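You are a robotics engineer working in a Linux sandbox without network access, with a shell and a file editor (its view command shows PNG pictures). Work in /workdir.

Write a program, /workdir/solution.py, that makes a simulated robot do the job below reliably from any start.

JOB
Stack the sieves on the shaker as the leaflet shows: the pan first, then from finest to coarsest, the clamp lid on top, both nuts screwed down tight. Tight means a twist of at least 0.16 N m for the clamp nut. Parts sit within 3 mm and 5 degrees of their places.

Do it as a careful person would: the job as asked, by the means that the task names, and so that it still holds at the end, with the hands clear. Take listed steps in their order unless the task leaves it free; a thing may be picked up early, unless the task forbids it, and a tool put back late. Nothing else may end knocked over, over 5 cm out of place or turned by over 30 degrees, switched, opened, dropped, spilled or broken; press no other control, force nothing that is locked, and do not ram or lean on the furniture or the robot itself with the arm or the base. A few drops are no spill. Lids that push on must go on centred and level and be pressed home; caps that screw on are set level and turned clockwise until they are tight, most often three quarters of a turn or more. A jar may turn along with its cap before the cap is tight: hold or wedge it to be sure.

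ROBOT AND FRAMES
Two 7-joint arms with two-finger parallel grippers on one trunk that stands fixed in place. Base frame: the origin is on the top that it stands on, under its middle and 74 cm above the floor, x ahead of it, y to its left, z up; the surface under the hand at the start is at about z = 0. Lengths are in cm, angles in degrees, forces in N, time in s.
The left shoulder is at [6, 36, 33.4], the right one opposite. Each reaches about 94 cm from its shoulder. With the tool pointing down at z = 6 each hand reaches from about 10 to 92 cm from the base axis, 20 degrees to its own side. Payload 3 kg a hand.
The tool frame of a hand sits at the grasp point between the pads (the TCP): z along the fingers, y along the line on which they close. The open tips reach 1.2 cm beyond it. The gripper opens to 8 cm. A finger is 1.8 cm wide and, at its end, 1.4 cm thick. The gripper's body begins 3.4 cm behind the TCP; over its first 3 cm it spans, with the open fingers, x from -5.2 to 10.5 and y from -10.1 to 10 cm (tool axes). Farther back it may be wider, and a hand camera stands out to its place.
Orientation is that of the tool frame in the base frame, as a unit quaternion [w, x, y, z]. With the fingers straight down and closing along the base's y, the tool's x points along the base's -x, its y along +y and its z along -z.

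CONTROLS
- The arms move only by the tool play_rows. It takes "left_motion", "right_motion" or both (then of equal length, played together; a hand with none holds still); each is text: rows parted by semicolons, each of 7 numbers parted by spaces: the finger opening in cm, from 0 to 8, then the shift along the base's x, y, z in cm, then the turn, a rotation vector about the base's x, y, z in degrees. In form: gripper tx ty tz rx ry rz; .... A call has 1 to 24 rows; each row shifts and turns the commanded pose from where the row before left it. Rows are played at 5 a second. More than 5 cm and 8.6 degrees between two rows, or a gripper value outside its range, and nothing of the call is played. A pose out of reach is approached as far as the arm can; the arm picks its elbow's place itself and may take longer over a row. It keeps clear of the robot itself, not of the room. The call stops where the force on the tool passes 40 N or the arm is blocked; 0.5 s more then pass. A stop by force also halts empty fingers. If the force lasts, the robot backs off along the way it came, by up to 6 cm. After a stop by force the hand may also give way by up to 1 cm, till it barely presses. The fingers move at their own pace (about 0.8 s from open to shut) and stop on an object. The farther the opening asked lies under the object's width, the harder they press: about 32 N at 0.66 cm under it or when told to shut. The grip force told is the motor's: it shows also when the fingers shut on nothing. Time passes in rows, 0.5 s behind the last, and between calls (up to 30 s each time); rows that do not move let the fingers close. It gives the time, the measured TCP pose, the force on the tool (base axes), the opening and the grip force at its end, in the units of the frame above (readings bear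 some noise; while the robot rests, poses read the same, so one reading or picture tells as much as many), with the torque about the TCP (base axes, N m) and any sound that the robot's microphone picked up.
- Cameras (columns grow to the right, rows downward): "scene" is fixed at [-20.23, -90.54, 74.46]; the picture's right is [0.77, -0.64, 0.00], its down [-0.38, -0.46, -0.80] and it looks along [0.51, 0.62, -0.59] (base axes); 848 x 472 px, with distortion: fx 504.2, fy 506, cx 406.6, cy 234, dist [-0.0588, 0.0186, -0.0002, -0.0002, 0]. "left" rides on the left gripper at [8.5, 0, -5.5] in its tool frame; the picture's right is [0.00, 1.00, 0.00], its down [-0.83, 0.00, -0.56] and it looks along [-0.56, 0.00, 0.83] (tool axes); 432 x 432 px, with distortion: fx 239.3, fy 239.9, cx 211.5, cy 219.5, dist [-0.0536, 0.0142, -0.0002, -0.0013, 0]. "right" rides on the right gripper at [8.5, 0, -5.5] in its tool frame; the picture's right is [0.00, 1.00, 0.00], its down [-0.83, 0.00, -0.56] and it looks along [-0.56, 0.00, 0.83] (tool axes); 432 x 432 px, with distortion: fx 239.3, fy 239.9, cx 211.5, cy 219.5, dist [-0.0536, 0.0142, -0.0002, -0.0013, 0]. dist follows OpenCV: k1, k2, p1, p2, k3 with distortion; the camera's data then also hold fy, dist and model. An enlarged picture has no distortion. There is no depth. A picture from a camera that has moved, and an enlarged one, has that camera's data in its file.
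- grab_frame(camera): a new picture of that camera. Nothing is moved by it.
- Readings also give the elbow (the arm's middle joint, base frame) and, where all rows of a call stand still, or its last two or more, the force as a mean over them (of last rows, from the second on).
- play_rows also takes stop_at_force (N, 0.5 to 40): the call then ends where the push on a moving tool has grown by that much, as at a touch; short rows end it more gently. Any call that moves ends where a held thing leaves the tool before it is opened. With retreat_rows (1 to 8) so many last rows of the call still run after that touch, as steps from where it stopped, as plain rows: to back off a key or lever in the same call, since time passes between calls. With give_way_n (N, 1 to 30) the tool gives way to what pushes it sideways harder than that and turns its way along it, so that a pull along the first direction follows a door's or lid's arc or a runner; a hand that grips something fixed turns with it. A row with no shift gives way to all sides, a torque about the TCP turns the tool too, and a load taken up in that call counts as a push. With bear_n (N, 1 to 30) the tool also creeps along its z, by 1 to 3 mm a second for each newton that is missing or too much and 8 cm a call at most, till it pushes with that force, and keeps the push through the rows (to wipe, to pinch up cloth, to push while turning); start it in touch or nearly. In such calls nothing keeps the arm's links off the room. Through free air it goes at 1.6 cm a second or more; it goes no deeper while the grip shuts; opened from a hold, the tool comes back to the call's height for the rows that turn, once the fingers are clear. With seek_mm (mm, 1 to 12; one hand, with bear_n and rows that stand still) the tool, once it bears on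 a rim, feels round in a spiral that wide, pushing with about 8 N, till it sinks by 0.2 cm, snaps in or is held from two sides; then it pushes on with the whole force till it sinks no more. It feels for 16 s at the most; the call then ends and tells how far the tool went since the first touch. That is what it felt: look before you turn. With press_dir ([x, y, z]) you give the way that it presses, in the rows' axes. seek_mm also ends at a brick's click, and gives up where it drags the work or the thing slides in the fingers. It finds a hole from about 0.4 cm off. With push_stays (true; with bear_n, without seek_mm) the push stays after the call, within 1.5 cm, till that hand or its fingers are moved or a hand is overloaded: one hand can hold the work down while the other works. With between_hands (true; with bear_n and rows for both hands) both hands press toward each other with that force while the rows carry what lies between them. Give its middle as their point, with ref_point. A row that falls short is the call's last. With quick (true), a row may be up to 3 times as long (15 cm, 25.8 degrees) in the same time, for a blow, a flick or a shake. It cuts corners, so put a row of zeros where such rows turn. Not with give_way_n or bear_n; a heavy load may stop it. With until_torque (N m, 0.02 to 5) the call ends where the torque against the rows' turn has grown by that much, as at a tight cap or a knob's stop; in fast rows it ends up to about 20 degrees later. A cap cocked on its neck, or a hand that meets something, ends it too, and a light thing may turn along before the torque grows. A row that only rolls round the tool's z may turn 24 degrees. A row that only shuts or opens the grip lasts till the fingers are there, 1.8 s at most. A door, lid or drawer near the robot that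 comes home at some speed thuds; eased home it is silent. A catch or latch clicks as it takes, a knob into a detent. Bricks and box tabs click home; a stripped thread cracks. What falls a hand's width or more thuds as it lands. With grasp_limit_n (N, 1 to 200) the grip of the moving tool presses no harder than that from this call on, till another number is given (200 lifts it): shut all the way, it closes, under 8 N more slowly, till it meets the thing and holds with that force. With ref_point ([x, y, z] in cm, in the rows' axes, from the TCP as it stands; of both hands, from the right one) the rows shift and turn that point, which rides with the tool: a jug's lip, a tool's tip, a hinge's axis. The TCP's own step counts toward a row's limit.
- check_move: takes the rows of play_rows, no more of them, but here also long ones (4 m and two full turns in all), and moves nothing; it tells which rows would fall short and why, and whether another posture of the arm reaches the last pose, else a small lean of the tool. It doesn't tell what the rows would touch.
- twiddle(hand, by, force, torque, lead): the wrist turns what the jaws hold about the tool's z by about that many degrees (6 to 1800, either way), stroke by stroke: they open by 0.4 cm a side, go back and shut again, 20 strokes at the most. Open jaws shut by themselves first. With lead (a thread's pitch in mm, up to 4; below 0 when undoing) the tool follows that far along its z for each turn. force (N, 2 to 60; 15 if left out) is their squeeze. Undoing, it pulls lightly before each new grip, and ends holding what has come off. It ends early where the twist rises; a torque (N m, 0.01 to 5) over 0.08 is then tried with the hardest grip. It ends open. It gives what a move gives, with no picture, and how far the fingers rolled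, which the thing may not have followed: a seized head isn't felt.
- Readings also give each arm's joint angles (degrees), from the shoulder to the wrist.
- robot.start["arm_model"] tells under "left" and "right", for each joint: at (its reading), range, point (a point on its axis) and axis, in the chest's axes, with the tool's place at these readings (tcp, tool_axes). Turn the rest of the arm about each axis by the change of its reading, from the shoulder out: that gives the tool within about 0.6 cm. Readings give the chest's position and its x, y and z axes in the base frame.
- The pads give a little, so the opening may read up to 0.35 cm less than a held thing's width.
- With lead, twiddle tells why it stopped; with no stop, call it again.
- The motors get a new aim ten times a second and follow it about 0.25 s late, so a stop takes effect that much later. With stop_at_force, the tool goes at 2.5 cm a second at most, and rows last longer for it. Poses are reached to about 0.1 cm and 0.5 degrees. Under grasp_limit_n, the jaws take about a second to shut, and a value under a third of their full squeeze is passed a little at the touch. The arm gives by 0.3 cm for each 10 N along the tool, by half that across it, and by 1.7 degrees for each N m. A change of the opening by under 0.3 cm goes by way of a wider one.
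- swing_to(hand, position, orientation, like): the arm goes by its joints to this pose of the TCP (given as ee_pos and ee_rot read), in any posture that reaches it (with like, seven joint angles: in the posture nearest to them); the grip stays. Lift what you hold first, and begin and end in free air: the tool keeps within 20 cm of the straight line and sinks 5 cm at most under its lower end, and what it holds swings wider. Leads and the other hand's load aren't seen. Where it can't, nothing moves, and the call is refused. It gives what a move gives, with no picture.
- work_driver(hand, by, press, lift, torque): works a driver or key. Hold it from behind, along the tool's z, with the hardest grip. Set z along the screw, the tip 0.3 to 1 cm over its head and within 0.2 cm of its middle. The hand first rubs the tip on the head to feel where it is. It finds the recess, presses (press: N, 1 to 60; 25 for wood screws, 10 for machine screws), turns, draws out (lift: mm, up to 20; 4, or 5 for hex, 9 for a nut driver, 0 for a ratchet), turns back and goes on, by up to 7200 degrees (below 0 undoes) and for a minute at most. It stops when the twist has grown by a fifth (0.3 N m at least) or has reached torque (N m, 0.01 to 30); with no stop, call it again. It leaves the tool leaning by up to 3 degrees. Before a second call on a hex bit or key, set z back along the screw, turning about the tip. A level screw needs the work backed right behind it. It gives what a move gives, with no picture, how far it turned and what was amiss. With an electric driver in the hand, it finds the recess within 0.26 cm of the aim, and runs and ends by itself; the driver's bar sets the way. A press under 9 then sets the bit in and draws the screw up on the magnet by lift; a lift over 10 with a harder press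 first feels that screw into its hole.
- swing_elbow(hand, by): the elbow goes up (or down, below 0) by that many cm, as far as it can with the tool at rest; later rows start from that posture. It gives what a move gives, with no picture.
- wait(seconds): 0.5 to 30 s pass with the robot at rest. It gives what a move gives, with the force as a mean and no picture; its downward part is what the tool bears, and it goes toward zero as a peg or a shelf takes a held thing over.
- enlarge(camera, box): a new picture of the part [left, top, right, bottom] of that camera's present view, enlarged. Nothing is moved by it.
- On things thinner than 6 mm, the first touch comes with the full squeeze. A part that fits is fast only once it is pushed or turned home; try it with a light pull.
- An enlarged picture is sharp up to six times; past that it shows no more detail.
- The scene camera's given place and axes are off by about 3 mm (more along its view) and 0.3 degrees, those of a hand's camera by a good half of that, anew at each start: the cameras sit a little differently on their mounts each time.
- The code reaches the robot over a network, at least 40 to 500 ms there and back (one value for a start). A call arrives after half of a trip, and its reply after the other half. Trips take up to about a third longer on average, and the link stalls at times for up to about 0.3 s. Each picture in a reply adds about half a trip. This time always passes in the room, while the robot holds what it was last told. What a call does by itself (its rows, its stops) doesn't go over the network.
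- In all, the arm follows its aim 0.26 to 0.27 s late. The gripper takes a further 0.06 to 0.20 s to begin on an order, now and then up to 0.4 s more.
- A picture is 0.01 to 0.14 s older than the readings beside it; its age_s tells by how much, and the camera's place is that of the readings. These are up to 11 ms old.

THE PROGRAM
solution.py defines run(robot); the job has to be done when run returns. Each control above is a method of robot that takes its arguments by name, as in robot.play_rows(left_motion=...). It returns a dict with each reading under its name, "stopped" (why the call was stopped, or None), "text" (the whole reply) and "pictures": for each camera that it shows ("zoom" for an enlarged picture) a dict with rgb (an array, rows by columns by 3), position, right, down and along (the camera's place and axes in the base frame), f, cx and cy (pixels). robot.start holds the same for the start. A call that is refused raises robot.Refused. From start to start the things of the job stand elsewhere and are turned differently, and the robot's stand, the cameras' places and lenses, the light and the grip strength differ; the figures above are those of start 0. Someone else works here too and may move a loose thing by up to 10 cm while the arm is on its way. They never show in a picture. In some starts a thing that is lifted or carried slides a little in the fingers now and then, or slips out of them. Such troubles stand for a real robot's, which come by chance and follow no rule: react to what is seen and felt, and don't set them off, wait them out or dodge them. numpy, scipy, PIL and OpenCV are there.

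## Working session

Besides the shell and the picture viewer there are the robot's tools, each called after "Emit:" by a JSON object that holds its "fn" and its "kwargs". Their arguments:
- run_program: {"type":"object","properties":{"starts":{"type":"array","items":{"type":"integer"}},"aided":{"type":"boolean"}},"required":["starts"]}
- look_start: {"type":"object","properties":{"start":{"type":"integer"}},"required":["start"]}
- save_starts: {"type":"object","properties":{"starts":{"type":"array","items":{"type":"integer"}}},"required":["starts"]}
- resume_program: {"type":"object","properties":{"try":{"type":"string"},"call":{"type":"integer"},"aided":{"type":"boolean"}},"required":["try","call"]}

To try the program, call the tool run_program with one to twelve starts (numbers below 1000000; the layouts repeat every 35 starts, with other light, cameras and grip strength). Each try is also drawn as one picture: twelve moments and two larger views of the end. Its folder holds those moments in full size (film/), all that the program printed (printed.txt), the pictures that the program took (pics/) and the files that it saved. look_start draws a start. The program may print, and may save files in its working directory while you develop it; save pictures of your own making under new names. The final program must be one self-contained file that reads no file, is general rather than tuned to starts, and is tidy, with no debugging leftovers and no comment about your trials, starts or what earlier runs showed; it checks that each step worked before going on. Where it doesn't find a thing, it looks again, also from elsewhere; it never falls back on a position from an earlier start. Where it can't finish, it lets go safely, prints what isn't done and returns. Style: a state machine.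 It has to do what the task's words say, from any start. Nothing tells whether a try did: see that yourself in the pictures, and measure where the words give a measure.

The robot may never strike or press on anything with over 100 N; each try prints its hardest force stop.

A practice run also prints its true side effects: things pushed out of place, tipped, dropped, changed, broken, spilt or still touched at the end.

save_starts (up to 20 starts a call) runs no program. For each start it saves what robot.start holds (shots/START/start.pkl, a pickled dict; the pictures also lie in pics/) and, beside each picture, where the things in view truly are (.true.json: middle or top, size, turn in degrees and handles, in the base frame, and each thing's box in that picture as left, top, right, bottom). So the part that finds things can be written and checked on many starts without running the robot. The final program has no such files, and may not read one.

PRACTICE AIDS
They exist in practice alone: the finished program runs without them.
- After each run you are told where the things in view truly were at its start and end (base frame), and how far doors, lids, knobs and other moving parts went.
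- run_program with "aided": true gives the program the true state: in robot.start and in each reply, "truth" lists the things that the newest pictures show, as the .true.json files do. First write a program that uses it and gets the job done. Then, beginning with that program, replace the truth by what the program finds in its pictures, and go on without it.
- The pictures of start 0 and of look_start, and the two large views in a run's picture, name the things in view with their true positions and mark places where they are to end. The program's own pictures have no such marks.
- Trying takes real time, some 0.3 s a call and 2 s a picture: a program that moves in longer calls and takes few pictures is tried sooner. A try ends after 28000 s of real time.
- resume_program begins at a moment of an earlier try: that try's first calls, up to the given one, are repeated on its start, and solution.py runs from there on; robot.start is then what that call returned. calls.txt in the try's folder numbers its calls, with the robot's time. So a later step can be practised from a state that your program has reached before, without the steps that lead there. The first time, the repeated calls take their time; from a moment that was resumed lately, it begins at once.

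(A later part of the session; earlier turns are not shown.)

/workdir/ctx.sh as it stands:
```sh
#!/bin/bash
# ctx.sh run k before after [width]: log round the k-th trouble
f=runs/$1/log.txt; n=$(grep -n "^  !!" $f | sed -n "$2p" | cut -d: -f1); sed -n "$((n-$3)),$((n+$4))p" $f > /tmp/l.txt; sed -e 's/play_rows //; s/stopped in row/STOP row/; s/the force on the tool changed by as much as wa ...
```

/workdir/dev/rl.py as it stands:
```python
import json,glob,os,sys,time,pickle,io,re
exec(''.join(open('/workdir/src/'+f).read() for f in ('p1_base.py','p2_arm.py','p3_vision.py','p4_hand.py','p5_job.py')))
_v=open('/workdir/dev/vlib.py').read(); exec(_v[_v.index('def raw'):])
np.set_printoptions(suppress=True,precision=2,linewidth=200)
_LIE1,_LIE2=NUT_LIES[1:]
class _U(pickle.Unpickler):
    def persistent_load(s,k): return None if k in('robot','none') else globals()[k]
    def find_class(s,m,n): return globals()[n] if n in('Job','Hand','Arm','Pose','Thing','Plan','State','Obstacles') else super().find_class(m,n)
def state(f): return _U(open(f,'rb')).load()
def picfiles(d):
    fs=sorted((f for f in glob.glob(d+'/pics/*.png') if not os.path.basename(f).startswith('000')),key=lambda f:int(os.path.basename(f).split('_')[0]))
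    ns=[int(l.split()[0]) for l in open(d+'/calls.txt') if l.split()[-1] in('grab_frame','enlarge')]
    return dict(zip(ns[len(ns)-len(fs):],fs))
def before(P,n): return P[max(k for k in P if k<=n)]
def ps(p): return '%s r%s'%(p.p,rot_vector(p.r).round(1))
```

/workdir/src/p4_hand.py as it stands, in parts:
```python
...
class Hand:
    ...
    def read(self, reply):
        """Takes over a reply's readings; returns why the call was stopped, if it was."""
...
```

Emit:
{"fn": "run_program", "kwargs": {"starts": [72,75,80,87,65,74,36,38,46,60,64,48]}}

```text
start 72: the program ran to its end; ended at 1230 s after 551 calls; force stops 0; side effects: none; picture: runs/043_start72/film.png
truly, at the start (base frame, cm): sieve pan middle [32.3, -12.9, 1.9], turned 56.0 degrees; finest sieve middle [19.9, 41.9, 1.9], turned 110.0 degrees; fine sieve middle [47.4, -20.5, 1.9], turned 82.0 degrees; coarse sieve middle [14.9, 22.3, 1.9], turned -95.0 degrees; coarsest sieve middle [27.3, -37.7, 1.9], turned 162.0 degrees; clamp lid middle [44.8, 26.0, 2.1], turned -58.0 degrees; clamp nut middle [38.7, -38.9, 1.0], turned 44.0 degrees; clamp nut middle [45.8, -3.1, 1.0], turned 170.0 degrees; leaflet middle [66.9, 5.0, 13.3], turned -90.0 degrees
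truly, at the end (base frame, cm): sieve pan middle [35.0, 5.0, 7.2], turned 36.0 degrees; finest sieve middle [34.9, 5.0, 10.2], turned -66.0 degrees; fine sieve middle [35.0, 5.0, 13.2], turned 11.0 degrees; coarse sieve middle [35.1, 5.0, 16.2], turned -7.0 degrees; coarsest sieve middle [35.0, 5.0, 19.2], turned 143.0 degrees; clamp lid middle [35.0, 4.9, 22.4], turned -90.0 degrees; clamp nut middle [35.2, -3.9, 23.4], turned -28.0 degrees; clamp nut middle [35.2, 13.7, 23.4], turned -27.0 degrees
The stack is built and clamped.

start 75: the program ran to its end; ended at 953 s after 484 calls; force stops 0; side effects: none; picture: runs/043_start75/film.png
truly, at the start (base frame, cm): sieve pan middle [14.1, 1.6, 1.9], turned 117.0 degrees; finest sieve middle [27.2, 56.8, 1.9], turned 145.0 degrees; fine sieve middle [44.5, -7.3, 1.9], turned -30.0 degrees; coarse sieve middle [29.9, 32.1, 1.9], turned -103.0 degrees; coarsest sieve middle [18.2, -14.0, 1.9], turned 113.0 degrees; clamp lid middle [46.9, 40.6, 2.1], turned -95.0 degrees; clamp nut middle [44.4, -19.2, 1.0], turned -180.0 degrees; clamp nut middle [34.1, -21.0, 1.0], turned -120.0 degrees; leaflet middle [66.3, 10.1, 13.3], turned -90.0 degrees
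truly, at the end (base frame, cm): sieve pan middle [35.0, 10.0, 7.2], turned -150.0 degrees; finest sieve middle [35.0, 10.1, 10.2], turned 91.0 degrees; fine sieve middle [35.0, 10.0, 13.2], turned -100.0 degrees; coarse sieve middle [35.0, 10.0, 16.2], turned -136.0 degrees; coarsest sieve middle [35.0, 9.9, 19.2], turned 136.0 degrees; clamp lid middle [35.0, 9.9, 22.4], turned 90.0 degrees; clamp nut middle [34.9, 1.0, 23.4], turned -120.0 degrees; clamp nut middle [34.9, 19.0, 23.4], turned 119.0 degrees
START_NUT: the nut does not lie in the fingers as it should
The stack is built and clamped.

start 80: the program ran to its end; ended at 1125 s after 510 calls; force stops 0; side effects: none; picture: runs/043_start80/film.png
truly, at the start (base frame, cm): sieve pan middle [20.5, 2.6, 1.9], turned 8.0 degrees; finest sieve middle [18.3, 21.8, 1.9], turned -137.0 degrees; fine sieve middle [49.3, -10.8, 1.9], turned -94.0 degrees; coarse sieve middle [26.8, 39.0, 1.9], turned -179.0 degrees; coarsest sieve middle [20.5, -18.7, 1.9], turned -135.0 degrees; clamp lid middle [48.0, 47.8, 2.1], turned 90.0 degrees; clamp nut middle [42.3, -25.9, 1.0], turned 153.0 degrees; clamp nut middle [32.6, -28.8, 1.0], turned -85.0 degrees; leaflet middle [66.8, 21.3, 13.3], turned -91.0 degrees
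truly, at the end (base frame, cm): sieve pan middle [35.0, 15.1, 7.2], turned -108.0 degrees; finest sieve middle [35.0, 15.1, 10.2], turned -56.0 degrees; fine sieve middle [35.0, 15.0, 13.2], turned -52.0 degrees; coarse sieve middle [35.0, 15.0, 16.2], turned -154.0 degrees; coarsest sieve middle [35.1, 14.9, 19.2], turned 125.0 degrees; clamp lid middle [35.1, 14.9, 22.4], turned 90.0 degrees; clamp nut middle [34.8, 23.8, 23.4], turned 168.0 degrees; clamp nut middle [34.8, 6.1, 23.4], turned -156.0 degrees
The stack is built and clamped.

start 87: the program ran to its end; ended at 1026 s after 550 calls; force stops 0; side effects: none; picture: runs/043_start87/film.png
truly, at the start (base frame, cm): sieve pan middle [26.7, -13.4, 1.9], turned 93.0 degrees; finest sieve middle [33.3, 46.2, 1.9], turned -171.0 degrees; fine sieve middle [40.3, -19.0, 1.9], turned -95.0 degrees; coarse sieve middle [16.3, 20.5, 1.9], turned -59.0 degrees; coarsest sieve middle [33.3, -35.4, 1.9], turned 62.0 degrees; clamp lid middle [53.6, 40.9, 2.1], turned 2.0 degrees; clamp nut middle [51.5, -18.0, 1.0], turned -27.0 degrees; clamp nut middle [55.2, -32.2, 1.0], turned -63.0 degrees; leaflet middle [67.1, 2.8, 13.3], turned -92.0 degrees
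truly, at the end (base frame, cm): sieve pan middle [35.0, 5.0, 7.2], turned 103.0 degrees; finest sieve middle [34.9, 5.0, 10.2], turned 3.0 degrees; fine sieve middle [35.0, 5.0, 13.2], turned 136.0 degrees; coarse sieve middle [35.0, 5.0, 16.2], turned 33.0 degrees; coarsest sieve middle [35.0, 5.0, 19.2], turned -179.0 degrees; clamp lid middle [35.0, 4.9, 22.4], turned -90.0 degrees; clamp nut middle [35.2, 13.8, 23.4], turned 9.0 degrees; clamp nut middle [35.2, -3.9, 23.4], turned -26.0 degrees
The stack is built and clamped.

start 65: the program ran to its end; ended at 1157 s after 521 calls; force stops 0; side effects: none; picture: runs/043_start65/film.png
truly, at the start (base frame, cm): sieve pan middle [17.6, -9.8, 1.9], turned -106.0 degrees; finest sieve middle [24.8, 48.7, 1.9], turned 3.0 degrees; fine sieve middle [45.9, -19.3, 1.9], turned -138.0 degrees; coarse sieve middle [20.0, 17.4, 1.9], turned -131.0 degrees; coarsest sieve middle [23.7, -30.8, 1.9], turned 50.0 degrees; clamp lid middle [44.9, 31.8, 2.1], turned 88.0 degrees; clamp nut middle [48.7, 0.0, 1.0], turned 57.0 degrees; clamp nut middle [44.9, -36.8, 1.0], turned -7.0 degrees; leaflet middle [66.9, 5.0, 13.3], turned -90.0 degrees
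truly, at the end (base frame, cm): sieve pan middle [35.0, 5.0, 7.2], turned 143.0 degrees; finest sieve middle [35.0, 5.0, 10.2], turned -93.0 degrees; fine sieve middle [34.9, 5.1, 13.2], turned 108.0 degrees; coarse sieve middle [34.9, 5.0, 16.2], turned -15.0 degrees; coarsest sieve middle [35.0, 5.0, 19.2], turned -143.0 degrees; clamp lid middle [34.9, 5.1, 22.4], turned 90.0 degrees; clamp nut middle [34.8, 13.8, 23.4], turned -172.0 degrees; clamp nut middle [35.2, -3.9, 23.4], turned -28.0 degrees
The stack is built and clamped.

start 74: the program ran to its end; ended at 1061 s after 509 calls; force stops 0; side effects: none; picture: runs/043_start74/film.png
truly, at the start (base frame, cm): sieve pan middle [17.0, 11.2, 1.9], turned 149.0 degrees; finest sieve middle [26.1, 46.0, 1.9], turned 178.0 degrees; fine sieve middle [45.2, -10.5, 1.9], turned 91.0 degrees; coarse sieve middle [22.7, 29.7, 1.9], turned 92.0 degrees; coarsest sieve middle [14.5, -12.3, 1.9], turned 11.0 degrees; clamp lid middle [43.3, 38.8, 2.1], turned -95.0 degrees; clamp nut middle [53.8, -41.2, 1.0], turned 175.0 degrees; clamp nut middle [34.8, -19.9, 1.0], turned 93.0 degrees; leaflet middle [66.0, 15.2, 13.3], turned -93.0 degrees
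truly, at the end (base frame, cm): sieve pan middle [35.1, 10.0, 7.2], turned -101.0 degrees; finest sieve middle [35.1, 10.1, 10.2], turned 97.0 degrees; fine sieve middle [35.1, 10.0, 13.2], turned 81.0 degrees; coarse sieve middle [35.1, 10.0, 16.2], turned 54.0 degrees; coarsest sieve middle [35.1, 10.0, 19.2], turned -16.0 degrees; clamp lid middle [35.0, 10.0, 22.4], turned 90.0 degrees; clamp nut middle [34.9, 1.3, 23.4], turned 132.0 degrees; clamp nut middle [34.8, 18.8, 23.4], turned 172.0 degrees
The stack is built and clamped.

start 36: the program ran to its end; ended at 1167 s after 656 calls; force stops 0; side effects: none; picture: runs/043_start36/film.png
truly, at the start (base frame, cm): sieve pan middle [22.6, -5.8, 1.9], turned -95.0 degrees; finest sieve middle [18.5, 51.1, 1.9], turned -80.0 degrees; fine sieve middle [37.6, -12.4, 1.9], turned -55.0 degrees; coarse sieve middle [18.4, 23.3, 1.9], turned -46.0 degrees; coarsest sieve middle [20.9, -24.9, 1.9], turned 92.0 degrees; clamp lid middle [36.5, 47.0, 2.1], turned -90.0 degrees; clamp nut middle [47.6, 1.3, 1.0], turned -125.0 degrees; clamp nut middle [51.3, -26.2, 1.0], turned 109.0 degrees; leaflet middle [67.1, 14.3, 13.3], turned -91.0 degrees
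truly, at the end (base frame, cm): sieve pan middle [35.0, 15.0, 7.2], turned -16.0 degrees; finest sieve middle [35.1, 14.9, 10.2], turned -122.0 degrees; fine sieve middle [35.0, 14.9, 13.2], turned 100.0 degrees; coarse sieve middle [35.1, 14.9, 16.2], turned 29.0 degrees; coarsest sieve middle [35.0, 14.9, 19.2], turned -17.0 degrees; clamp lid middle [35.0, 14.9, 22.4], turned 90.0 degrees; clamp nut middle [34.8, 6.1, 23.4], turned -153.0 degrees; clamp nut middle [35.2, 23.9, 23.4], turned 24.0 degrees
APPROACH: the sieve with wires 5.6 mm apart is not where it was
CARRY: the left hand did not get through: the held thing left the tool
The stack is built and clamped.

start 38: the program ran to its end; ended at 1137 s after 535 calls; force stops 0; side effects: none; picture: runs/043_start38/film.png
truly, at the start (base frame, cm): sieve pan middle [18.8, -3.1, 1.9], turned -27.0 degrees; finest sieve middle [17.3, 52.0, 1.9], turned -67.0 degrees; fine sieve middle [38.1, -24.6, 1.9], turned -44.0 degrees; coarse sieve middle [22.3, 29.8, 1.9], turned -177.0 degrees; coarsest sieve middle [48.8, 6.9, 1.9], turned 166.0 degrees; clamp lid middle [42.6, 41.8, 2.1], turned -73.0 degrees; clamp nut middle [44.0, -9.7, 1.0], turned -82.0 degrees; clamp nut middle [33.9, -10.0, 1.0], turned -27.0 degrees; leaflet middle [66.7, 15.0, 13.3], turned -90.0 degrees
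truly, at the end (base frame, cm): sieve pan middle [35.0, 14.9, 7.2], turned 82.0 degrees; finest sieve middle [35.0, 15.0, 10.2], turned -109.0 degrees; fine sieve middle [35.0, 15.1, 13.2], turned -158.0 degrees; coarse sieve middle [35.0, 15.1, 16.2], turned -76.0 degrees; coarsest sieve middle [35.0, 14.9, 19.2], turned -99.0 degrees; clamp lid middle [35.0, 15.0, 22.4], turned -90.0 degrees; clamp nut middle [34.8, 23.7, 23.4], turned -156.0 degrees; clamp nut middle [35.0, 6.4, 23.4], turned 96.0 degrees
The stack is built and clamped.

start 46: the program ran to its end; ended at 1302 s after 666 calls; force stops 0; side effects: none; picture: runs/043_start46/film.png
truly, at the start (base frame, cm): sieve pan middle [26.2, -13.3, 1.9], turned 31.0 degrees; finest sieve middle [23.5, 38.4, 1.9], turned 85.0 degrees; fine sieve middle [54.1, -18.5, 1.9], turned -175.0 degrees; coarse sieve middle [10.0, 17.9, 1.9], turned 48.0 degrees; coarsest sieve middle [32.2, -32.7, 1.9], turned 172.0 degrees; clamp lid middle [40.7, 34.5, 2.1], turned 89.0 degrees; clamp nut middle [11.0, -9.1, 1.0], turned -153.0 degrees; clamp nut middle [44.4, 3.5, 1.0], turned 50.0 degrees; leaflet middle [60.0, 15.3, 13.3], turned -87.0 degrees
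truly, at the end (base frame, cm): sieve pan middle [30.0, 5.1, 7.2], turned -21.0 degrees; finest sieve middle [30.1, 5.1, 10.2], turned 78.0 degrees; fine sieve middle [30.1, 5.0, 13.2], turned 176.0 degrees; coarse sieve middle [30.1, 5.0, 16.2], turned -127.0 degrees; coarsest sieve middle [30.1, 5.0, 19.2], turned 104.0 degrees; clamp lid middle [30.0, 5.0, 22.4], turned -90.0 degrees; clamp nut middle [30.2, 13.9, 23.4], turned 28.0 degrees; clamp nut middle [29.8, -3.8, 23.4], turned 171.0 degrees
GRASP: the left hand did not get through: the force on the tool changed by as much as was asked
The stack is built and clamped.

start 60: the program ran to its end; ended at 1369 s after 743 calls; force stops 0; side effects: none; picture: runs/043_start60/film.png
truly, at the start (base frame, cm): sieve pan middle [14.7, -20.4, 1.9], turned 5.0 degrees; finest sieve middle [18.5, 49.8, 1.9], turned -61.0 degrees; fine sieve middle [35.7, -19.2, 1.9], turned -95.0 degrees; coarse sieve middle [23.0, 28.2, 1.9], turned 152.0 degrees; coarsest sieve middle [28.2, -34.6, 1.9], turned 173.0 degrees; clamp lid middle [41.3, 45.0, 2.1], turned 104.0 degrees; clamp nut middle [50.6, -24.0, 1.0], turned -144.0 degrees; clamp nut middle [7.1, -4.7, 1.0], turned -177.0 degrees; leaflet middle [60.0, 2.3, 13.3], turned -92.0 degrees
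truly, at the end (base frame, cm): sieve pan middle [30.0, 5.0, 7.2], turned -118.0 degrees; finest sieve middle [30.1, 4.9, 10.2], turned 173.0 degrees; fine sieve middle [30.1, 5.0, 13.2], turned -111.0 degrees; coarse sieve middle [30.1, 5.0, 16.2], turned 113.0 degrees; coarsest sieve middle [30.1, 4.9, 19.2], turned 115.0 degrees; clamp lid middle [30.0, 4.9, 22.4], turned -90.0 degrees; clamp nut middle [30.0, 13.6, 23.4], turned -84.0 degrees; clamp nut middle [30.0, -4.0, 23.4], turned -101.0 degrees
SEAT: the pan does not lie in the fingers as it should
SEAT: the sieve with wires 3.1 mm apart does not lie in the fingers as it should
GRASP: the nut is not where it was
GRASP: the nut is not where it was
The stack is built and clamped.

start 64: the program ran to its end; ended at 1138 s after 563 calls; force stops 0; side effects: none; picture: runs/043_start64/film.png
truly, at the start (base frame, cm): sieve pan middle [20.1, 7.7, 1.9], turned -102.0 degrees; fine sieve middle [42.4, -15.8, 1.9], turned 141.0 degrees; coarse sieve middle [22.8, 35.3, 1.9], turned -49.0 degrees; coarsest sieve middle [19.6, -11.6, 1.9], turned -22.0 degrees; clamp lid middle [43.0, 40.7, 2.1], turned -82.0 degrees; clamp nut middle [49.0, -3.1, 1.0], turned -51.0 degrees; clamp nut middle [32.4, -29.3, 1.0], turned 88.0 degrees; leaflet middle [66.4, 13.5, 13.3], turned -88.0 degrees
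truly, at the end (base frame, cm): sieve pan middle [35.0, 15.1, 7.2], turned -22.0 degrees; finest sieve middle [35.1, 15.1, 10.2], turned -39.0 degrees; fine sieve middle [35.0, 15.1, 13.2], turned -149.0 degrees; coarse sieve middle [35.0, 15.0, 16.2], turned -70.0 degrees; coarsest sieve middle [35.0, 15.0, 19.2], turned 28.0 degrees; clamp lid middle [35.0, 15.0, 22.4], turned -90.0 degrees; clamp nut middle [34.8, 23.8, 23.4], turned 172.0 degrees; clamp nut middle [34.8, 6.2, 23.4], turned 172.0 degrees
GRASP: the sieve with wires 5.7 mm apart is not where it was
The stack is built and clamped.

start 48: the program ran to its end; ended at 999 s after 516 calls; force stops 0; side effects: none; picture: runs/043_start48/film.png
truly, at the start (base frame, cm): sieve pan middle [19.9, -6.1, 1.9], turned -113.0 degrees; finest sieve middle [19.9, 53.2, 1.9], turned 82.0 degrees; fine sieve middle [55.5, -20.4, 1.9], turned 159.0 degrees; coarse sieve middle [27.7, 36.6, 1.9], turned -60.0 degrees; coarsest sieve middle [14.3, -22.0, 1.9], turned 92.0 degrees; clamp lid middle [56.8, 48.7, 2.1], turned -30.0 degrees; clamp nut middle [41.5, -17.5, 1.0], turned -110.0 degrees; clamp nut middle [45.2, -0.7, 1.0], turned 114.0 degrees; leaflet middle [62.5, 12.7, 13.3], turned -99.0 degrees
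truly, at the end (base frame, cm): sieve pan middle [35.0, 14.9, 7.2], turned -21.0 degrees; finest sieve middle [35.0, 15.0, 10.2], turned -25.0 degrees; fine sieve middle [35.1, 15.0, 13.2], turned -146.0 degrees; coarse sieve middle [35.1, 14.9, 16.2], turned -50.0 degrees; coarsest sieve middle [35.1, 14.9, 19.2], turned 3.0 degrees; clamp lid middle [35.0, 14.9, 22.4], turned -90.0 degrees; clamp nut middle [34.9, 6.0, 23.4], turned -118.0 degrees; clamp nut middle [34.9, 23.6, 23.4], turned -120.0 degrees
GRASP: the right hand did not get through: the held thing left the tool
The stack is built and clamped.
```

```bash
cd /workdir; for r in runs/043_*; do echo -n "$(basename $r | cut -c5-):$(grep -c leant $r/log.txt)/$(grep -c refused $r/log.txt)/$(grep -c thud $r/log.txt) "; done; echo; ./ctx.sh 043_start75 1 8 12 250; ./ctx.sh 043_start36 2 16 10 250
```

```text
start36:0/0/0 start38:0/0/0 start46:0/0/0 start48:0/0/0 start60:1/0/0 start64:0/0/0 start65:0/0/0 start72:0/0/0 start74:0/0/0 start75:0/0/0 start80:0/0/0 start87:0/0/0 

 #377 469s l {'F': 6} p[35.07,18.83,27.36] F[-0.1,-0.5,0.0] T[-0.02,0.0,0.02] w3.66 q[30,-34,0,160,1,54,-50]   err [0.03 0.04 0.06] [-0.13 0.36 0.04]
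 fit feel_grip NUT [34.86 19.12 25.57] moved [-0.07 0.24 0.03] tilt 1.7 yaw 100 q 0.53
 grip [ 0.05 -0.04 1.79] [-0.07 -0.05 -0.05] w 3.66 score 0
 #380 472s l p[35.04,18.83,26.2] F[0.5,-0.2,0.3] T[-0.01,0.01,0.0] w3.66 q[30,-33,1,161,0,52,-50]   err [-0.01 -0. -0.08] [ 0.27 -0.12 -0.07]
 #381 476s l {'bear_n': 4,'seek_mm': 3} p[35.17,18.67,25.07] F[0.2,-0.8,-0.4] T[0.0,-0.03,0.0] w3.59 q[30,-31,1,162,1,49,-50] ['the left tool went since the first touch: [0.08,-0.14,-0.73]','STOP row 6 : it sank and bears again,or is held from two si
 fit feel_grip NUT [34.99 18.65 23.16] moved [-0.06 -0.06 -0.11] tilt 1.1 yaw 100 q 0.38
 !! start_nut Trouble('the nut does not lie in the fingers as it should')
RECOVER begins after call 383
 #385 480s l {'F': 15} p[35.17,18.67,25.09] F[-0.1,-0.6,-0.9] T[0.02,-0.04,-0.04] w3.59 q[30,-31,1,162,1,49,-50] ["STOP row 2 : force  err [ 0. 0. -5.82] [0. 0. 0.]
 #386 481s l p[35.17,18.67,25.08] F[-0.2,0.0,-0.9] T[0.0,0.01,0.01] w5.52 q[30,-31,1,162,1,49,-50] 
 #387 484s l {'F': 15} p[35.13,18.66,30.91] F[-0.3,-0.1,-0.5] T[-0.02,0.01,0.01] w5.52 q[30,-37,1,157,1,60,-50]   err [-0.04 -0.01 0. ] [0. 0. 0.]
REVIEW begins after call 387
 #388 486s l p[35.14,18.66,30.9] F[-0.2,0.2,0.1] T[0.01,-0.02,-0.03] w8.0 q[30,-37,1,157,1,60,-50] 
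 #389 487s swing_to l p[35.97,23.24,47.5] F[-0.3,-0.3,0.3] T[0.02,0.0,-0.02] w8.0 q[24,-42,0,136,0,86,-80] 
 fit see_nut NUT [34.96 18.82 23.01] moved [ 0.04 -0.06 0.27] tilt 0.2 yaw 20 q 0.76
REACH_NUT begins after call 392
 #393 490s swing_to l p[34.95,18.86,28.78] F[-0.1,-0.5,-0.1] T[0.01,0.01,0.01] w8.0 q[30,-36,1,159,1,56,-50] 


GRASP begins after call 389
 fit aim SIEVE [ 20.73 -24.98 0.15] moved [-0.04 0.07 0.15] tilt 0.0 yaw -30 q 0.80
 #392 493s l p[23.5,-20.73,6.39] F[0.1,-0.1,-0.3] T[-0.01,-0.04,-0.01] w2.99 q[52,34,20,116,-21,33,58]   err [ 0.07 -0.06 0.01] [0.03 0.1 0.47]
 #393 496s l {'F': 5} p[23.4,-20.72,2.93] F[-1.2,0.1,-0.3] T[0.06,0.03,-0.01] w2.99 q[54,39,18,115,-24,29,59]   err [-0.03 -0.05 0.05] [-0.25 -0.06 0. ]
 #394 497s l p[23.4,-20.71,2.93] F[0.3,0.0,-0.1] T[0.0,-0.07,0.03] w0.28 q[54,39,18,115,-24,29,59] 
 fit feel_grip SIEVE [ 20.83 -25.13 0.09] moved [-0.04 -0.01 0.09] tilt 0.6 yaw -30 q 0.87
 grip [ 0.01 -5.08 2.87] [-0.32 0.82 -0.25] w 0.28 score 0
 #397 501s l p[23.51,-20.78,11.91] F[0.2,0.6,-1.9] T[0.04,-0.04,-0.02] w0.28 q[50,28,23,118,-18,38,54]   err [ 0.13 -0.11 0.04] [ 0.04 -0.34 -0.22]
 fit feel_grip SIEVE [ 20.92 -25.16 9.01] moved [0. 0. 0.] tilt 0.7 yaw -30 q 0.78
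 grip [ 0.01 -5.08 2.87] [-0.32 0.82 -0.25] w 0.28 score 0
 pick [ 20.81 -25.13 0. ] r[ 0. 0. -30.]
CARRY begins after call 399
 #400 505s swing_to l p[38.57,-10.77,23.1] F[-0.2,-0.2,0.1] T[-0.04,-0.01,0.01] w0.01 q[43,11,13,120,-9,50,6] ['stopped : the held thing left the tool; the commanded pose is now the measured one']
 !! carry Trouble('the left hand did not get through: the held thing left the tool')
RECOVER begins after call 400
 #402 507s l p[38.56,-10.78,23.09] F[0.4,0.2,-0.7] T[0.02,0.0,-0.01] w3.01 q[43,11,13,120,-9,50,6] 
 #403 508s l {'F': 15} p[38.56,-10.78,23.09] F[-0.6,0.1,0.6] T[-0.02,-0.01,-0.03] w3.01 q[43,11,13,120,-9,50,6]   err [0. 0. 0.] [0. 0. 0.]
SURVEY begins after call 403
 #404 510s l p[38.56,-10.78,23.08] F[0.3,-0.6,0.1] T[0.0,0.02,0.03] w7.99 q[43,11,13,120,-9,50,6] 
 #405 512s swing_to l p[51.3,15.64,46.0] F[-0.2,0.1,-0.2] T[-0.01,-0.03,0.0] w7.99 q[16,8,3,88,10,112,21] 
 fit identify PAN [36.84 45.62 -0.05] moved [ 0.08 0.05 -0.05] tilt 0.1 yaw -0 q 0.38
 fit identify PAN [ 25.79 -22.91 -0.02] moved [-0.28 -0.33 -0.02] tilt 0.2 yaw -0 q 0.90
 fit identify LID [36.32 47.14 0. ] moved [0. 0. 0.] tilt 0.0 yaw 90 q 0.93
```

```bash
cd /workdir && ./ctx.sh 043_start46 1 12 3 230; ./ctx.sh 043_start60 1 12 1 230;  ./ctx.sh 043_start60 2 10 1 230; ./ctx.sh 043_start60 3 6 1 230; ./ctx.sh 043_start60 4 6 1 230
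```

```text
APPROACH begins after call 154
 #155 203s swing_to l p[38.47,17.54,25.85] F[0.3,-0.2,0.7] T[-0.01,0.01,-0.01] w8.0 q[29,-25,1,156,0,49,-16] 
 #156 204s swing_to l p[42.72,36.03,21.09] F[0.9,0.1,0.1] T[-0.02,-0.03,0.01] w8.0 q[0,-20,-1,160,0,40,-11] 
 #157 206s swing_to l p[23.4,43.63,11.93] F[0.2,-0.3,0.4] T[0.01,-0.02,-0.03] w8.0 q[-18,-14,2,171,-11,57,-8] 
 fit aim SIEVE [23.51 38.41 0.12] moved [ 0.07 -0.09 0.12] tilt 0.0 yaw -0 q 0.88
 #160 211s l {'F': 8} p[23.49,43.4,6.39] F[-0.1,-0.9,-0.8] T[0.01,-0.02,0.01] w2.96 q[-18,1,1,170,-14,44,-4]   err [-0.04 0. 0.01] [-0.03 -0.15 0.04]
 pick [23.53 38.38 0. ] r[ 0. 0. -0.]
GRASP begins after call 160
 fit aim SIEVE [23.5 38.42 0.18] moved [-0.03 0.04 0.18] tilt 0.0 yaw -0 q 0.88
 #163 216s l {'F': 5} p[23.66,43.41,2.71] F[-1.4,-0.5,1.5] T[-0.03,0.0,-0.03] w2.96 q[-18,11,0,168,-18,36,-1] ["STOP row 12 : force  err [ 0.09 0.02 -0.15] [ 0.1 -0.2 -0.14]
 !! grasp Trouble('the left hand did not get through: force
 pick [23.55 38.35 0. ] r[ 0. 0. -0.]
RECOVER begins after call 163
 #165 222s l {'F': 15} p[23.69,43.38,12.89] F[0.0,-0.7,-0.1] T[0.02,0.01,-0.02] w2.97 q[-17,-16,2,170,-10,60,-8] 


 #136 142s swing_to l p[24.75,-13.72,21.4] F[0.0,0.0,-1.6] T[0.06,-0.01,-0.01] w0.42 q[49,9,19,126,6,51,54] 
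 #137 143s swing_to l p[32.13,-9.23,34.82] F[0.1,-0.2,-1.1] T[0.07,-0.05,-0.01] w0.42 q[57,-5,3,122,0,63,45] 
 #138 145s swing_to l p[34.0,-1.91,32.22] F[0.1,0.1,-0.8] T[0.08,-0.04,0.02] w0.42 q[40,-8,15,127,-3,69,8] 
 #139 146s swing_to l p[35.08,5.9,29.81] F[0.4,0.0,-1.0] T[0.03,-0.08,0.03] w0.42 q[20,-10,29,132,-6,76,-29] 
 fit feel_grip PAN [30.09 5.15 27.14] moved [0. 0. 0.] tilt 1.2 yaw -80 q 0.85
 grip [-0.92 -5.11 2.48] [ 0.17 -1.08 0.2 ] w 0.42 score 0
SEAT begins after call 141
 #142 149s l p[34.99,5.7,29.56] F[-0.1,-0.7,-1.0] T[-0.02,-0.03,-0.03] w0.42 q[20,-9,30,131,-8,77,-28]   err [-0.05 -0.05 0.02] [0.17 0.19 0.09]
 #143 157s l {'F': 8} p[35.11,5.69,10.18] F[-0.3,-0.4,-0.9] T[-0.02,-0.07,0.01] w0.37 q[22,15,28,138,-24,52,-12]   err [ 0.07 -0.06 -0.06] [-0.22 -0.1 0.12]
 fit feel_grip PAN [30.12 5.12 7.5 ] moved [-0.02 0.12 -0.07] tilt 2.4 yaw -80 q 0.31
 !! seat Trouble('the pan does not lie in the fingers as it should')
RECOVER begins after call 145


 #306 408s swing_to l p[41.6,-24.62,29.96] F[0.1,-0.2,-1.1] T[-0.03,-0.03,0.0] w0.41 q[59,21,1,99,0,45,-60] 
 #307 410s swing_to l p[35.11,4.18,29.68] F[-0.5,-0.3,-0.7] T[-0.03,-0.07,0.02] w0.39 q[46,-18,2,143,1,54,-53] 
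 fit feel_grip SIEVE [30.15 5.27 26.9 ] moved [ 0.03 0.2 -0.06] tilt 5.6 yaw -100 q 0.68
 grip [ 0.24 -5.09 2.8 ] [-0.39 5.71 0.07] w 0.39 score 0
SEAT begins after call 309
 #310 412s l p[35.15,4.23,29.76] F[-0.9,-0.4,-1.2] T[-0.03,-0.06,0.0] w0.32 q[46,-19,-1,145,6,51,-58]   err [0.09 0.06 0.1 ] [0.41 0.2 0.03]
 #311 419s l {'F': 8} p[34.82,4.07,16.54] F[0.5,0.0,-0.9] T[-0.02,-0.08,0.0] w0.32 q[47,-4,0,153,10,28,-62]   err [-0.24 -0.1 0.18] [-0.03 -0.17 0.05]
 fit feel_grip SIEVE [29.87 5.09 13.77] moved [ 0.02 0.1 -0.01] tilt 2.6 yaw -100 q 0.82
 !! seat Trouble('the sieve with wires 3.1 mm apart does not lie in the fingers as it should')
RECOVER begins after call 313


 fit aim NUT [ 7.37 -4.65 0.1 ] moved [ 0.13 -0.19 0.1 ] tilt 0.0 yaw 111 q 0.67
 #582 959s l {'F': 8} p[7.17,-4.62,5.54] F[0.1,0.3,0.4] T[0.01,-0.01,0.03] w5.49 q[84,24,-1,132,21,57,14]   err [-0.15 0.11 0.18] [ 0.05 0.13 -0.24]
 pick [ 7.39 -4.66 0. ] r[ 0. 0. 110.7]
GRASP begins after call 582
 fit aim NUT [ 7.37 -4.65 0.09] moved [-0.02 0.02 0.09] tilt 0.0 yaw 111 q 0.36
 !! grasp Trouble('the nut is not where it was')
 pick [ 7.39 -4.66 0. ] r[ 0. 0. 110.7]


 fit aim NUT [ 7.36 -4.69 -0.03] moved [ 0.07 0.02 -0.03] tilt 0.0 yaw 111 q 0.64
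 #622 1019s l {'F': 8} p[7.3,-4.45,5.24] F[-0.1,0.0,0.2] T[-0.07,0.0,0.04] w5.47 q[72,24,9,133,16,55,18]   err [ 0. 0.27 -0.14] [0.13 0.04 0.21]
 pick [ 7.36 -4.68 0. ] r[ 0. 0. 110.8]
GRASP begins after call 622
 fit aim NUT [ 7.37 -4.67 0.06] moved [0.01 0.01 0.06] tilt 0.0 yaw 111 q 0.33
 !! grasp Trouble('the nut is not where it was')
 pick [ 7.36 -4.68 0. ] r[ 0. 0. 110.8]
```

```bash
cd /workdir && grep -B3 -A3 leant runs/043_start60/log.txt | cut -c1-260; grep "^  plan nut" runs/043_start60/log.txt | cut -c1-230; cat > /tmp/v.py <<'E'
exec(open('dev/rl.py').read())
ims=[]
for run,n in (('043_start60',145),('043_start60',585),('043_start60',625),('043_start75',383)):
    P=picfiles('runs/'+run); f=before(P,n); print(f); im=cv2.imread(f); ims.append(cv2.resize(im,(400,400)))
cv2.imwrite('v.png',np.vstack([np.hstack(ims[:2]),np.hstack(ims[2:])]))
E
python /tmp/v.py
```

```text
SET_DOWN begins after call 153
   #154 180s play_rows l {'stop_at_force': 6} p[43.75, -37.37, 3.95] F[-0.7, -0.6, -0.6] T[0.01, 0.06, 0.01] w0.27 q[64, 82, -14, 31, 30, 62, 111] 
        err [ 0.02  0.02 -0.08] [ 0.11 -0.11  0.01]
   #155 182s play_rows l {'stop_at_force': 4} p[43.86, -37.31, 3.28] F[0.3, 0.4, -0.6] T[0.03, 0.01, 0.03] w0.27 q[58, 83, 6, 29, 8, 61, 115] ['the left forearm leant on something, up to 27 N', "stopped in row 7 (left hand): the force on the tool changed by as
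        err [0.13 0.08 1.55] [ 0.07 -0.52 -0.04]
   #156 184s play_rows l  p[43.86, -37.31, 3.28] F[1.0, -0.6, 0.6] T[0.02, 0.0, 0.04] w2.99 q[58, 83, 6, 29, 8, 61, 115] 
   #157 185s play_rows l {'stop_at_force': 6} p[43.92, -37.44, 6.32] F[-1.1, -0.3, -0.3] T[0.02, -0.01, -0.01] w2.99 q[58, 76, 6, 37, 8, 60, 115] 
  plan nut right grip [-1.09  0.    1.56] pick [ 50.8  -23.82   0.  ] r[  0.   0. -72.] [ -2.  15.   9. 137.  46.  47.  40.] place [ 52. -32.   0.] r[  0.   0. -20.] [ -0.  24.   1. 119.  12.  70.  13.] 0.8s
  plan nut right grip [0.  0.  1.9] pick [ 52. -32.   0.] r[ 0.  0. 52.] [  5.  10.   0. 145.  -0.  25. -65.] place [29.95 13.78 23.92] r[ 0.  0. 60.] [ 70.   3.  -6. 121.   0.  55. -14.] 0.5s
  plan nut left grip [-1.09  0.    1.56] pick [ 7.24 -4.46  0.  ] r[  0.    0.  110.4] [ 84.  16.  -3. 133.  20.  63.  16.] place [ 28. -24.   0.] r[  0.   0. 180.] [ 48.  38.  16. 101.  31.  53.  58.] 1.3s
  plan nut left grip [-1.09  0.    1.56] pick [ 7.29 -4.7   0.  ] r[  0.    0.  111.4] [ 73.  16.   9. 133.  17.  62.  19.] place [ 24. -20.   0.] r[  0.   0. 160.] [ 58.  34.   7. 105.  30.  62.  43.] 1.1s
  plan nut left grip [-1.09  0.    1.56] pick [ 7.36 -4.66  0.  ] r[  0.   0. 111.] [ 60.  17.  22. 134.  12.  62.  22.] place [ 20. -16.   0.] r[  0.   0. 120.] [ 22.  52.  56. 103. -22.  77.  46.] 1.1s
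  plan nut left grip [0.  0.  1.9] pick [ 20. -16.   0.] r[  -0.   -0. -168.] [ 73.  20.   2. 130.  -2.  31. -74.] place [30.05 -3.8  23.93] r[  -0.   -0. -100.] [ 60. -11.  -1. 138.  -0.  53. -23.] 0.6s
  plan nut right grip [0.  0.  1.9] pick [ 52.   -32.09   0.  ] r[ 0.   0.  51.9] [  5.  10.   0. 145.  -0.  25. -65.] place [29.95 13.78 23.92] r[ 0.  0. 60.] [ 70.   3.  -6. 121.   0.  55. -14.] 0.0s
  plan nut right grip [0.  0.  1.9] pick [ 52.   -32.09   0.  ] r[ 0.   0.  51.9] [  5.  10.   0. 145.  -0.  25. -65.] place [29.95 13.78 23.92] r[ 0.  0. 60.] [ 70.   3.  -6. 121.   0.  55. -14.] 0.0s
runs/043_start60/pics/169_left.png
runs/043_start60/pics/640_zoom.png
runs/043_start60/pics/681_zoom.png
runs/043_start75/pics/426_left.png
```

View /workdir/v.png

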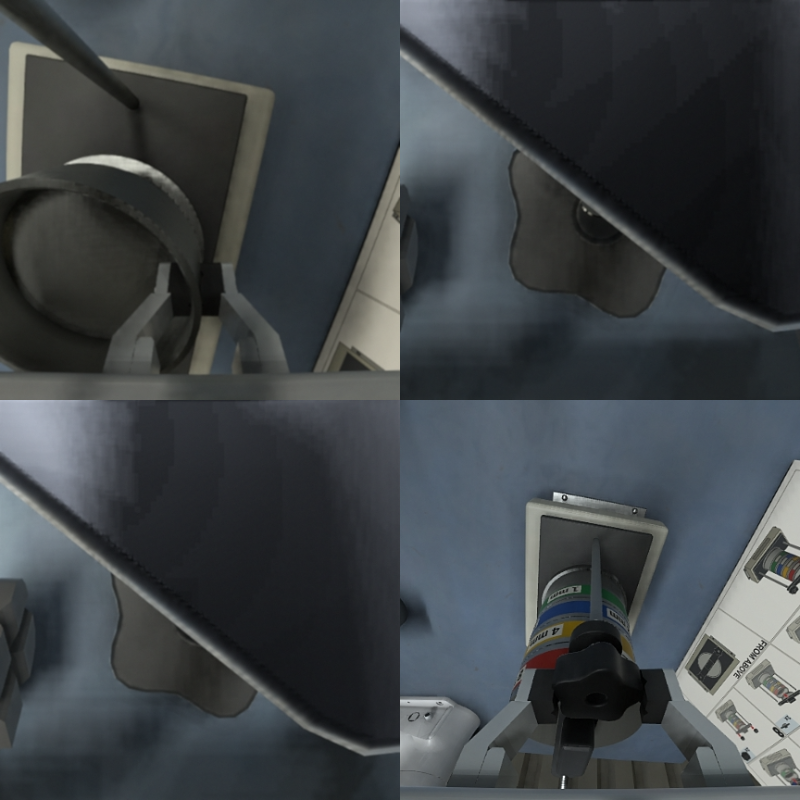

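```bash
cd /workdir && sed -n '/^# -.*/,$p' src/p3_vision.py | sed -n 1,250p
```

```text
# ---------------------------------------------------------------- edge models of the things
def loop(radius, z, count=48, centre=(0.0, 0.0), lobe=0.0):
    """Points and tangents of a level circle, or with lobe of a five-pointed star."""
    a = np.linspace(0, 2 * np.pi, count, endpoint=False)
    r = radius + lobe * np.cos(5 * a)
    points = np.stack([centre[0] + r * np.cos(a), centre[1] + r * np.sin(a), z + 0 * a], 1)
    return np.hstack([points, unit(np.roll(points, -1, 0) - np.roll(points, 1, 0))])


def line(a, b, count):
    return np.hstack([np.linspace(a, b, count), np.tile(unit(np.subtract(b, a)), (count, 1))])


def rectangle(half, z, corner, count):
    x, y = half
    return np.vstack([edge for s in (1, -1) for edge in (
        line((s * x, corner - y, z), (s * x, y - corner, z), count),
        line((corner - x, s * y, z), (x - corner, s * y, z), count))])


def within(value, low, high):
    return (value > low + 0.04) & (value < high - 0.04)


@dataclass
class Shape:
    edges: np.ndarray       # rows of a point and the edge's direction there
    solid: object           # tells which points (x, y, z) lie inside the thing
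    posts: list             # upright cylinders (x, y, radius, bottom, top), seen by their sides
    size: float             # the radius of a ball round it
    middle: float           # the height of that ball's centre
    lie: Pose = None        # how it lies, if it has fallen over

    def seen(self, pose, picture):
        """The edges that the picture can show, as points and directions in the base frame."""
        pose = pose * self.lie if self.lie else pose
        eye = pose.inverse()(picture.camera.p)
        edges = [self.edges]
        for x, y, radius, bottom, top in self.posts:
            towards = complex(eye[0] - x, eye[1] - y)
            for side in (1, -1) if abs(towards) > 2 * radius else ():
                angle = np.angle(towards) + side * np.arccos(radius / abs(towards))
                at = (x + radius * np.cos(angle), y + radius * np.sin(angle))
                edges.append(line((*at, bottom), (*at, top), 2 + int(top - bottom)))
        points, tangents = np.hsplit(np.vstack(edges), 2)
        rays = points + np.arange(0.1, 9, 0.14)[:, None, None] * unit(eye - points)
        keep = ~self.solid(*np.moveaxis(rays, -1, 0)).any(0) & picture.shows(pose(points))
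        return pose(points[keep]), tangents[keep] @ pose.r.T


def sieve_solid(x, y, z):
    r = np.hypot(x, y)
    return (within(r, SIEVE_INNER_R, SIEVE_R) & within(z, SKIRT_H, SIEVE_H)
            | (r < SKIRT_R) & within(z, 0, SKIRT_H))


def lid_solid(x, y, z):
    return ((np.hypot(x, y) < SIEVE_R - 0.04) & within(z, SKIRT_H, LID_DISC_Z)
            | (abs(x) < ROD_Y - 1) & (abs(y) < BAR_HALF - 0.04) & within(z, LID_DISC_Z, BAR_Z)
            | (abs(x) < KNOB_HALF[0]) & (abs(y) < KNOB_HALF[1]) & within(z, BAR_Z, KNOB_Z - 0.2))


def nut_solid(x, y, z):
    r = NUT_R + NUT_LOBE * np.cos(5 * np.arctan2(y, x))
    return (np.hypot(x, y) < r - 0.06) & within(z, NUT_COLLAR_H, NUT_H)


def collared_nut_solid(x, y, z):
    return nut_solid(x, y, z) | (np.hypot(x, y) < NUT_COLLAR_R - 0.04) & within(z, 0, NUT_H)


def shaker_solid(x, y, z):
    return ((abs(x) < DECK_HALF[0] - 0.2) & (abs(y) < DECK_HALF[1] - 0.2) & (z < DECK_Z - 0.04)
            | within(np.hypot(x, y), *RING_R) & (z < RING_Z - 0.04))


def bar_end(side):
    arc = loop(BAR_HALF, BAR_Z, 20, (side * ROD_Y, 0))
    return np.vstack([arc[side * arc[:, 0] > ROD_Y], loop(HOLE_R, BAR_Z, 16, (side * ROD_Y, 0)),
                      line((-ROD_Y, side * BAR_HALF, BAR_Z), (ROD_Y, side * BAR_HALF, BAR_Z), 24)])


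RIMS = [loop(SIEVE_R, SIEVE_H), loop(SIEVE_INNER_R, SIEVE_H)]
PAN = Shape(np.vstack(RIMS + [loop(SIEVE_R, SKIRT_H)]), sieve_solid,
            [(0, 0, SIEVE_R, SKIRT_H + 0.3, SIEVE_H - 0.3)], 6.2, 2.3)
SIEVE = Shape(np.vstack([PAN.edges] + [loop(SIEVE_R, z) for z in BAND_Z]), sieve_solid,
              PAN.posts, 6.2, 2.3)
LID = Shape(np.vstack([loop(SIEVE_R, LID_DISC_Z), bar_end(1), bar_end(-1)]), lid_solid, [], 10.8, 2)
NUT = Shape(np.vstack([loop(NUT_R, z, 50, lobe=NUT_LOBE) for z in (NUT_COLLAR_H, NUT_H)]
                      + [loop(NUT_BORE_R, NUT_H, 20)]), nut_solid, [], 2.5, 1.2)
NUT_ON_SIDE = Shape(np.vstack([NUT.edges, loop(NUT_COLLAR_R, 0, 36), loop(NUT_BORE_R, 0, 20)]),
                    collared_nut_solid, [], 2.8, NUT_SIDE_R,
                    Pose(np.array([1.25, 0, NUT_SIDE_R]), rot_y(-90)))
NUT_ON_HEAD = replace(NUT_ON_SIDE, middle=1.0, lie=Pose(NUT_H * Z, rot_y(180)))
SHAKER = Shape(np.vstack([loop(r, RING_Z) for r in RING_R] + [rectangle(DECK_HALF, DECK_Z, 0.6, 16)]
                         + [loop(TIP_R, ROD_Z, 10, (0, y)) for y in (ROD_Y, -ROD_Y)]),
               shaker_solid, [(0, y, ROD_R, 8.0, ROD_Z - 0.5) for y in (ROD_Y, -ROD_Y)], 13.5, 5)


# ---------------------------------------------------------------- pictures
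CAMERA = Pose(np.array([8.5, 0, -5.5]), rot_y(-34.27) @ rot_z(90))    # in the tool's frame
SIGHT = CAMERA.r @ unit(np.array([0, -0.15, 1]))    # a line of sight well clear of the fingers


def edge_field(image):
    """Per pixel, the edge's direction as a doubled angle; its size is near 1 on clear edges."""
    smooth = cv2.GaussianBlur(image, (0, 0), 0.6)
    g = cv2.Scharr(smooth, -1, 1, 0, scale=1 / 32) + 1j * cv2.Scharr(smooth, -1, 0, 1, scale=1 / 32)
    power = (abs(g) ** 2).sum(-1)
    return ((g * g).sum(-1) / (power + 8 * np.median(power) + 0.002)).astype(np.complex64)


def blur(values, sigma):
    return (cv2.GaussianBlur(values.real.copy(), (0, 0), sigma)
            + 1j * cv2.GaussianBlur(values.imag.copy(), (0, 0), sigma))


def sample(image, pixels):
    return cv2.remap(image, pixels.astype(np.float32), None, cv2.INTER_LINEAR)


class Picture:
    """A hand camera's picture, freed of distortion, with the gripper masked out."""

    def __init__(self, data, mount, opening):
        self.f, self.centre = data["f"], np.array([data["cx"], data["cy"]])
        self.image = np.sqrt(data["rgb"].astype(np.float32) + 4)
        if "dist" in data:
            lens, ideal = (np.array([[self.f, 0, data["cx"]], [0, fy, data["cy"]], [0, 0, 1]])
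                           for fy in (data["fy"], self.f))
            self.image = cv2.undistort(self.image, lens, np.array(data["dist"]), None, ideal)
        axes = np.transpose([data["right"], data["down"], data["along"]])
        self.given = Pose(np.array(data["position"], float), Rotation.from_matrix(axes).as_matrix())
        self.camera = self.given.nudged(mount)
        self.tool = self.given * CAMERA.inverse()
        self.free = np.pad(np.ones(np.subtract(self.image.shape[:2], 4), np.uint8), 2)
        blocks = [[(x, y, z) for x in (-3, 2.5) for y in (-10, 10) for z in (-3.3, -4)]]
        for side in (1, -1):
            blocks.append([(x, side * (opening / 2 + y), z) for x in (-1.1, 1.1) for y, z in
                           ((-0.1, 1.4), (1.5, 1.4), (-0.1, -1.2), (0.5, -3.4), (3.3, -3.4))])
        for block in blocks:
            outline = cv2.convexHull(self.project(self.tool(block)).astype(np.int32))
            cv2.fillConvexPoly(self.free, outline, 0)
        self.fields = {}

    def project(self, points):
        v = self.camera.inverse()(points)
        return self.centre + self.f * v[..., :2] / np.maximum(v[..., 2:], 0.5)

    def lookup(self, values, pixels):
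        u, v = np.moveaxis(np.rint(pixels).astype(int), -1, 0)
        return values[v.clip(0, values.shape[0] - 1), u.clip(0, values.shape[1] - 1)]

    def shows(self, points):
        ray, eye = points - self.camera.p, self.camera.p
        share = (BRACKET_SIZE[2] - eye[2]) / np.minimum(ray[..., 2:], -1e-6)
        behind = (abs(eye[:2] + share * ray[..., :2] - [BRACKET_X, 0]) < BRACKET_SIZE[:2]).all(-1)
        return (self.lookup(self.free, self.project(points)) > 0) & ~(behind & (share[..., 0] < 1))

    def scale(self, points):
        """Pixels to a cm at these points."""
        return self.f / np.maximum(self.camera.inverse()(points)[..., 2], 0.5)

    def field(self, sigma):
        level = max(0, round(2 * np.log2(sigma / 0.5)))
        if level not in self.fields:
            self.fields[level] = blur(edge_field(self.image) * self.free, 0.5 * 2 ** (level / 2))
        return self.fields[level]

    def normals(self, points, tangents):
        """Where edges lie in the picture, and their normals there."""
        pixels = self.project(points)
        along = unit(self.project(points + 0.02 * tangents) - pixels)
        return pixels, along[..., ::-1] * [1, -1]

    def agreement(self, points, tangents, sigma=0.5):
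        """How well edges (..., n, 3) lie on the picture's edges: about 1 if they all do."""
        pixels, normals = self.normals(points, tangents)
        expected = (normals[..., 0] - 1j * normals[..., 1]) ** 2
        return (self.lookup(self.field(sigma), pixels) * expected).real.mean(-1)

    def edge_offsets(self, pixels, normals, reach):
        """For each pixel, how far along its normal the likeliest edge lies, and how clear it is."""
        steps = np.arange(-np.ceil(2 * reach) - 2, np.ceil(2 * reach) + 2.1) / 2
        spots = pixels[:, None] + steps[:, None] * normals[:, None]
        aside = normals[:, None, ::-1] * [1, -1]
        profile = np.mean([sample(self.image, spots + s * aside) for s in (-1, 0, 1)], 0)
        slope = norm(profile[:, 2:] - profile[:, :-2])
        left, here, right = slope[:, :-2], slope[:, 1:-1], slope[:, 2:]
        clear = here / (here + 0.25) * (here >= left) * (here > right)
        best = np.arange(len(pixels)), np.argmax(clear * np.exp(-(steps[2:-2] / reach) ** 2), 1)
        fraction = (right - left)[best] / np.maximum(2 * (2 * here - left - right)[best], 1e-6)
        return steps[2:-2][best[1]] + fraction.clip(-0.5, 0.5) / 2, clear[best]

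    def plan(self, xs, ys, z):
        """The picture laid on a level plane (rows along x), and where that plane is in view."""
        points = np.stack(np.broadcast_arrays(xs[:, None], ys, z), -1)
        return sample(self.image, self.project(points)), self.shows(points)


# ---------------------------------------------------------------- fitting the models
UPRIGHT = (2.0, 2.0, 0.15, 0.3, 0.3, 20.0)      # how far a fit may shift and turn a standing thing


def score(shape, pose, picture):
    points, tangents = shape.seen(pose, picture)
    if len(points) < 20:
        return 0.0
    return picture.agreement(points, tangents, 0.015 * picture.scale(pose.p))


def search(shape, pose, picture, spread, pivot=None):
    """The pose near the given one that agrees best with the picture, by ever finer sampling.

    The spread tells how far to look in each of the six ways, along the axes of the pivot."""
    random = np.random.default_rng(0)
    pivot = pivot or pose
    held = pivot.inverse() * pose
    for shrink in (1, 0.5, 0.22, 0.1):
        points, tangents = shape.seen(pivot * held, picture)
        if len(points) < 20:
            break
        steps = random.uniform(-shrink, shrink, (1500 if shrink == 1 else 500, 6)) * spread
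        steps[0] = 0
        axes = np.swapaxes(pivot.r @ rot(steps[:, 3:]), 1, 2)
        moved = pivot.inverse()(points) @ axes + pivot(steps[:, None, :3])
        sigma = 0.16 * shrink * max(spread[:3]) * np.median(picture.scale(points))
        best = picture.agreement(moved, tangents @ pivot.r @ axes, sigma).argmax()
        pivot = pivot.nudged(steps[best])
    return pivot * held


def edge_equations(shape, pose, picture, reach, pivot):
    """Edge offsets in units of their noise, their weights, and their slopes for a step."""
    points, tangents = shape.seen(pose, picture)
    if len(points) < 8:
        return np.zeros(0), np.zeros(0), np.zeros((0, 6))
    pixels, normals = picture.normals(points, tangents)
    scale = picture.scale(points)
    offsets, clear = picture.edge_offsets(pixels, normals, max(1.5, reach * np.median(scale)))
    depthwise = -((pixels - picture.centre) * normals).sum(1, keepdims=True) / picture.f
    pull = scale[:, None] * np.hstack([normals, depthwise]) @ picture.camera.r.T
    slopes = np.hstack([pull @ pivot.r, np.radians(np.cross(points - pivot.p, pull) @ pivot.r)])
    noise = np.hypot(0.4, 0.012 * scale)
    return offsets / noise, clear ** 2, slopes / noise[:, None]


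def refine(shape, pose, pictures, spread, pivot=None):
    """Robust least-squares fit of a nearly right pose to the edges in the pictures."""
    pivot = pivot or pose
```

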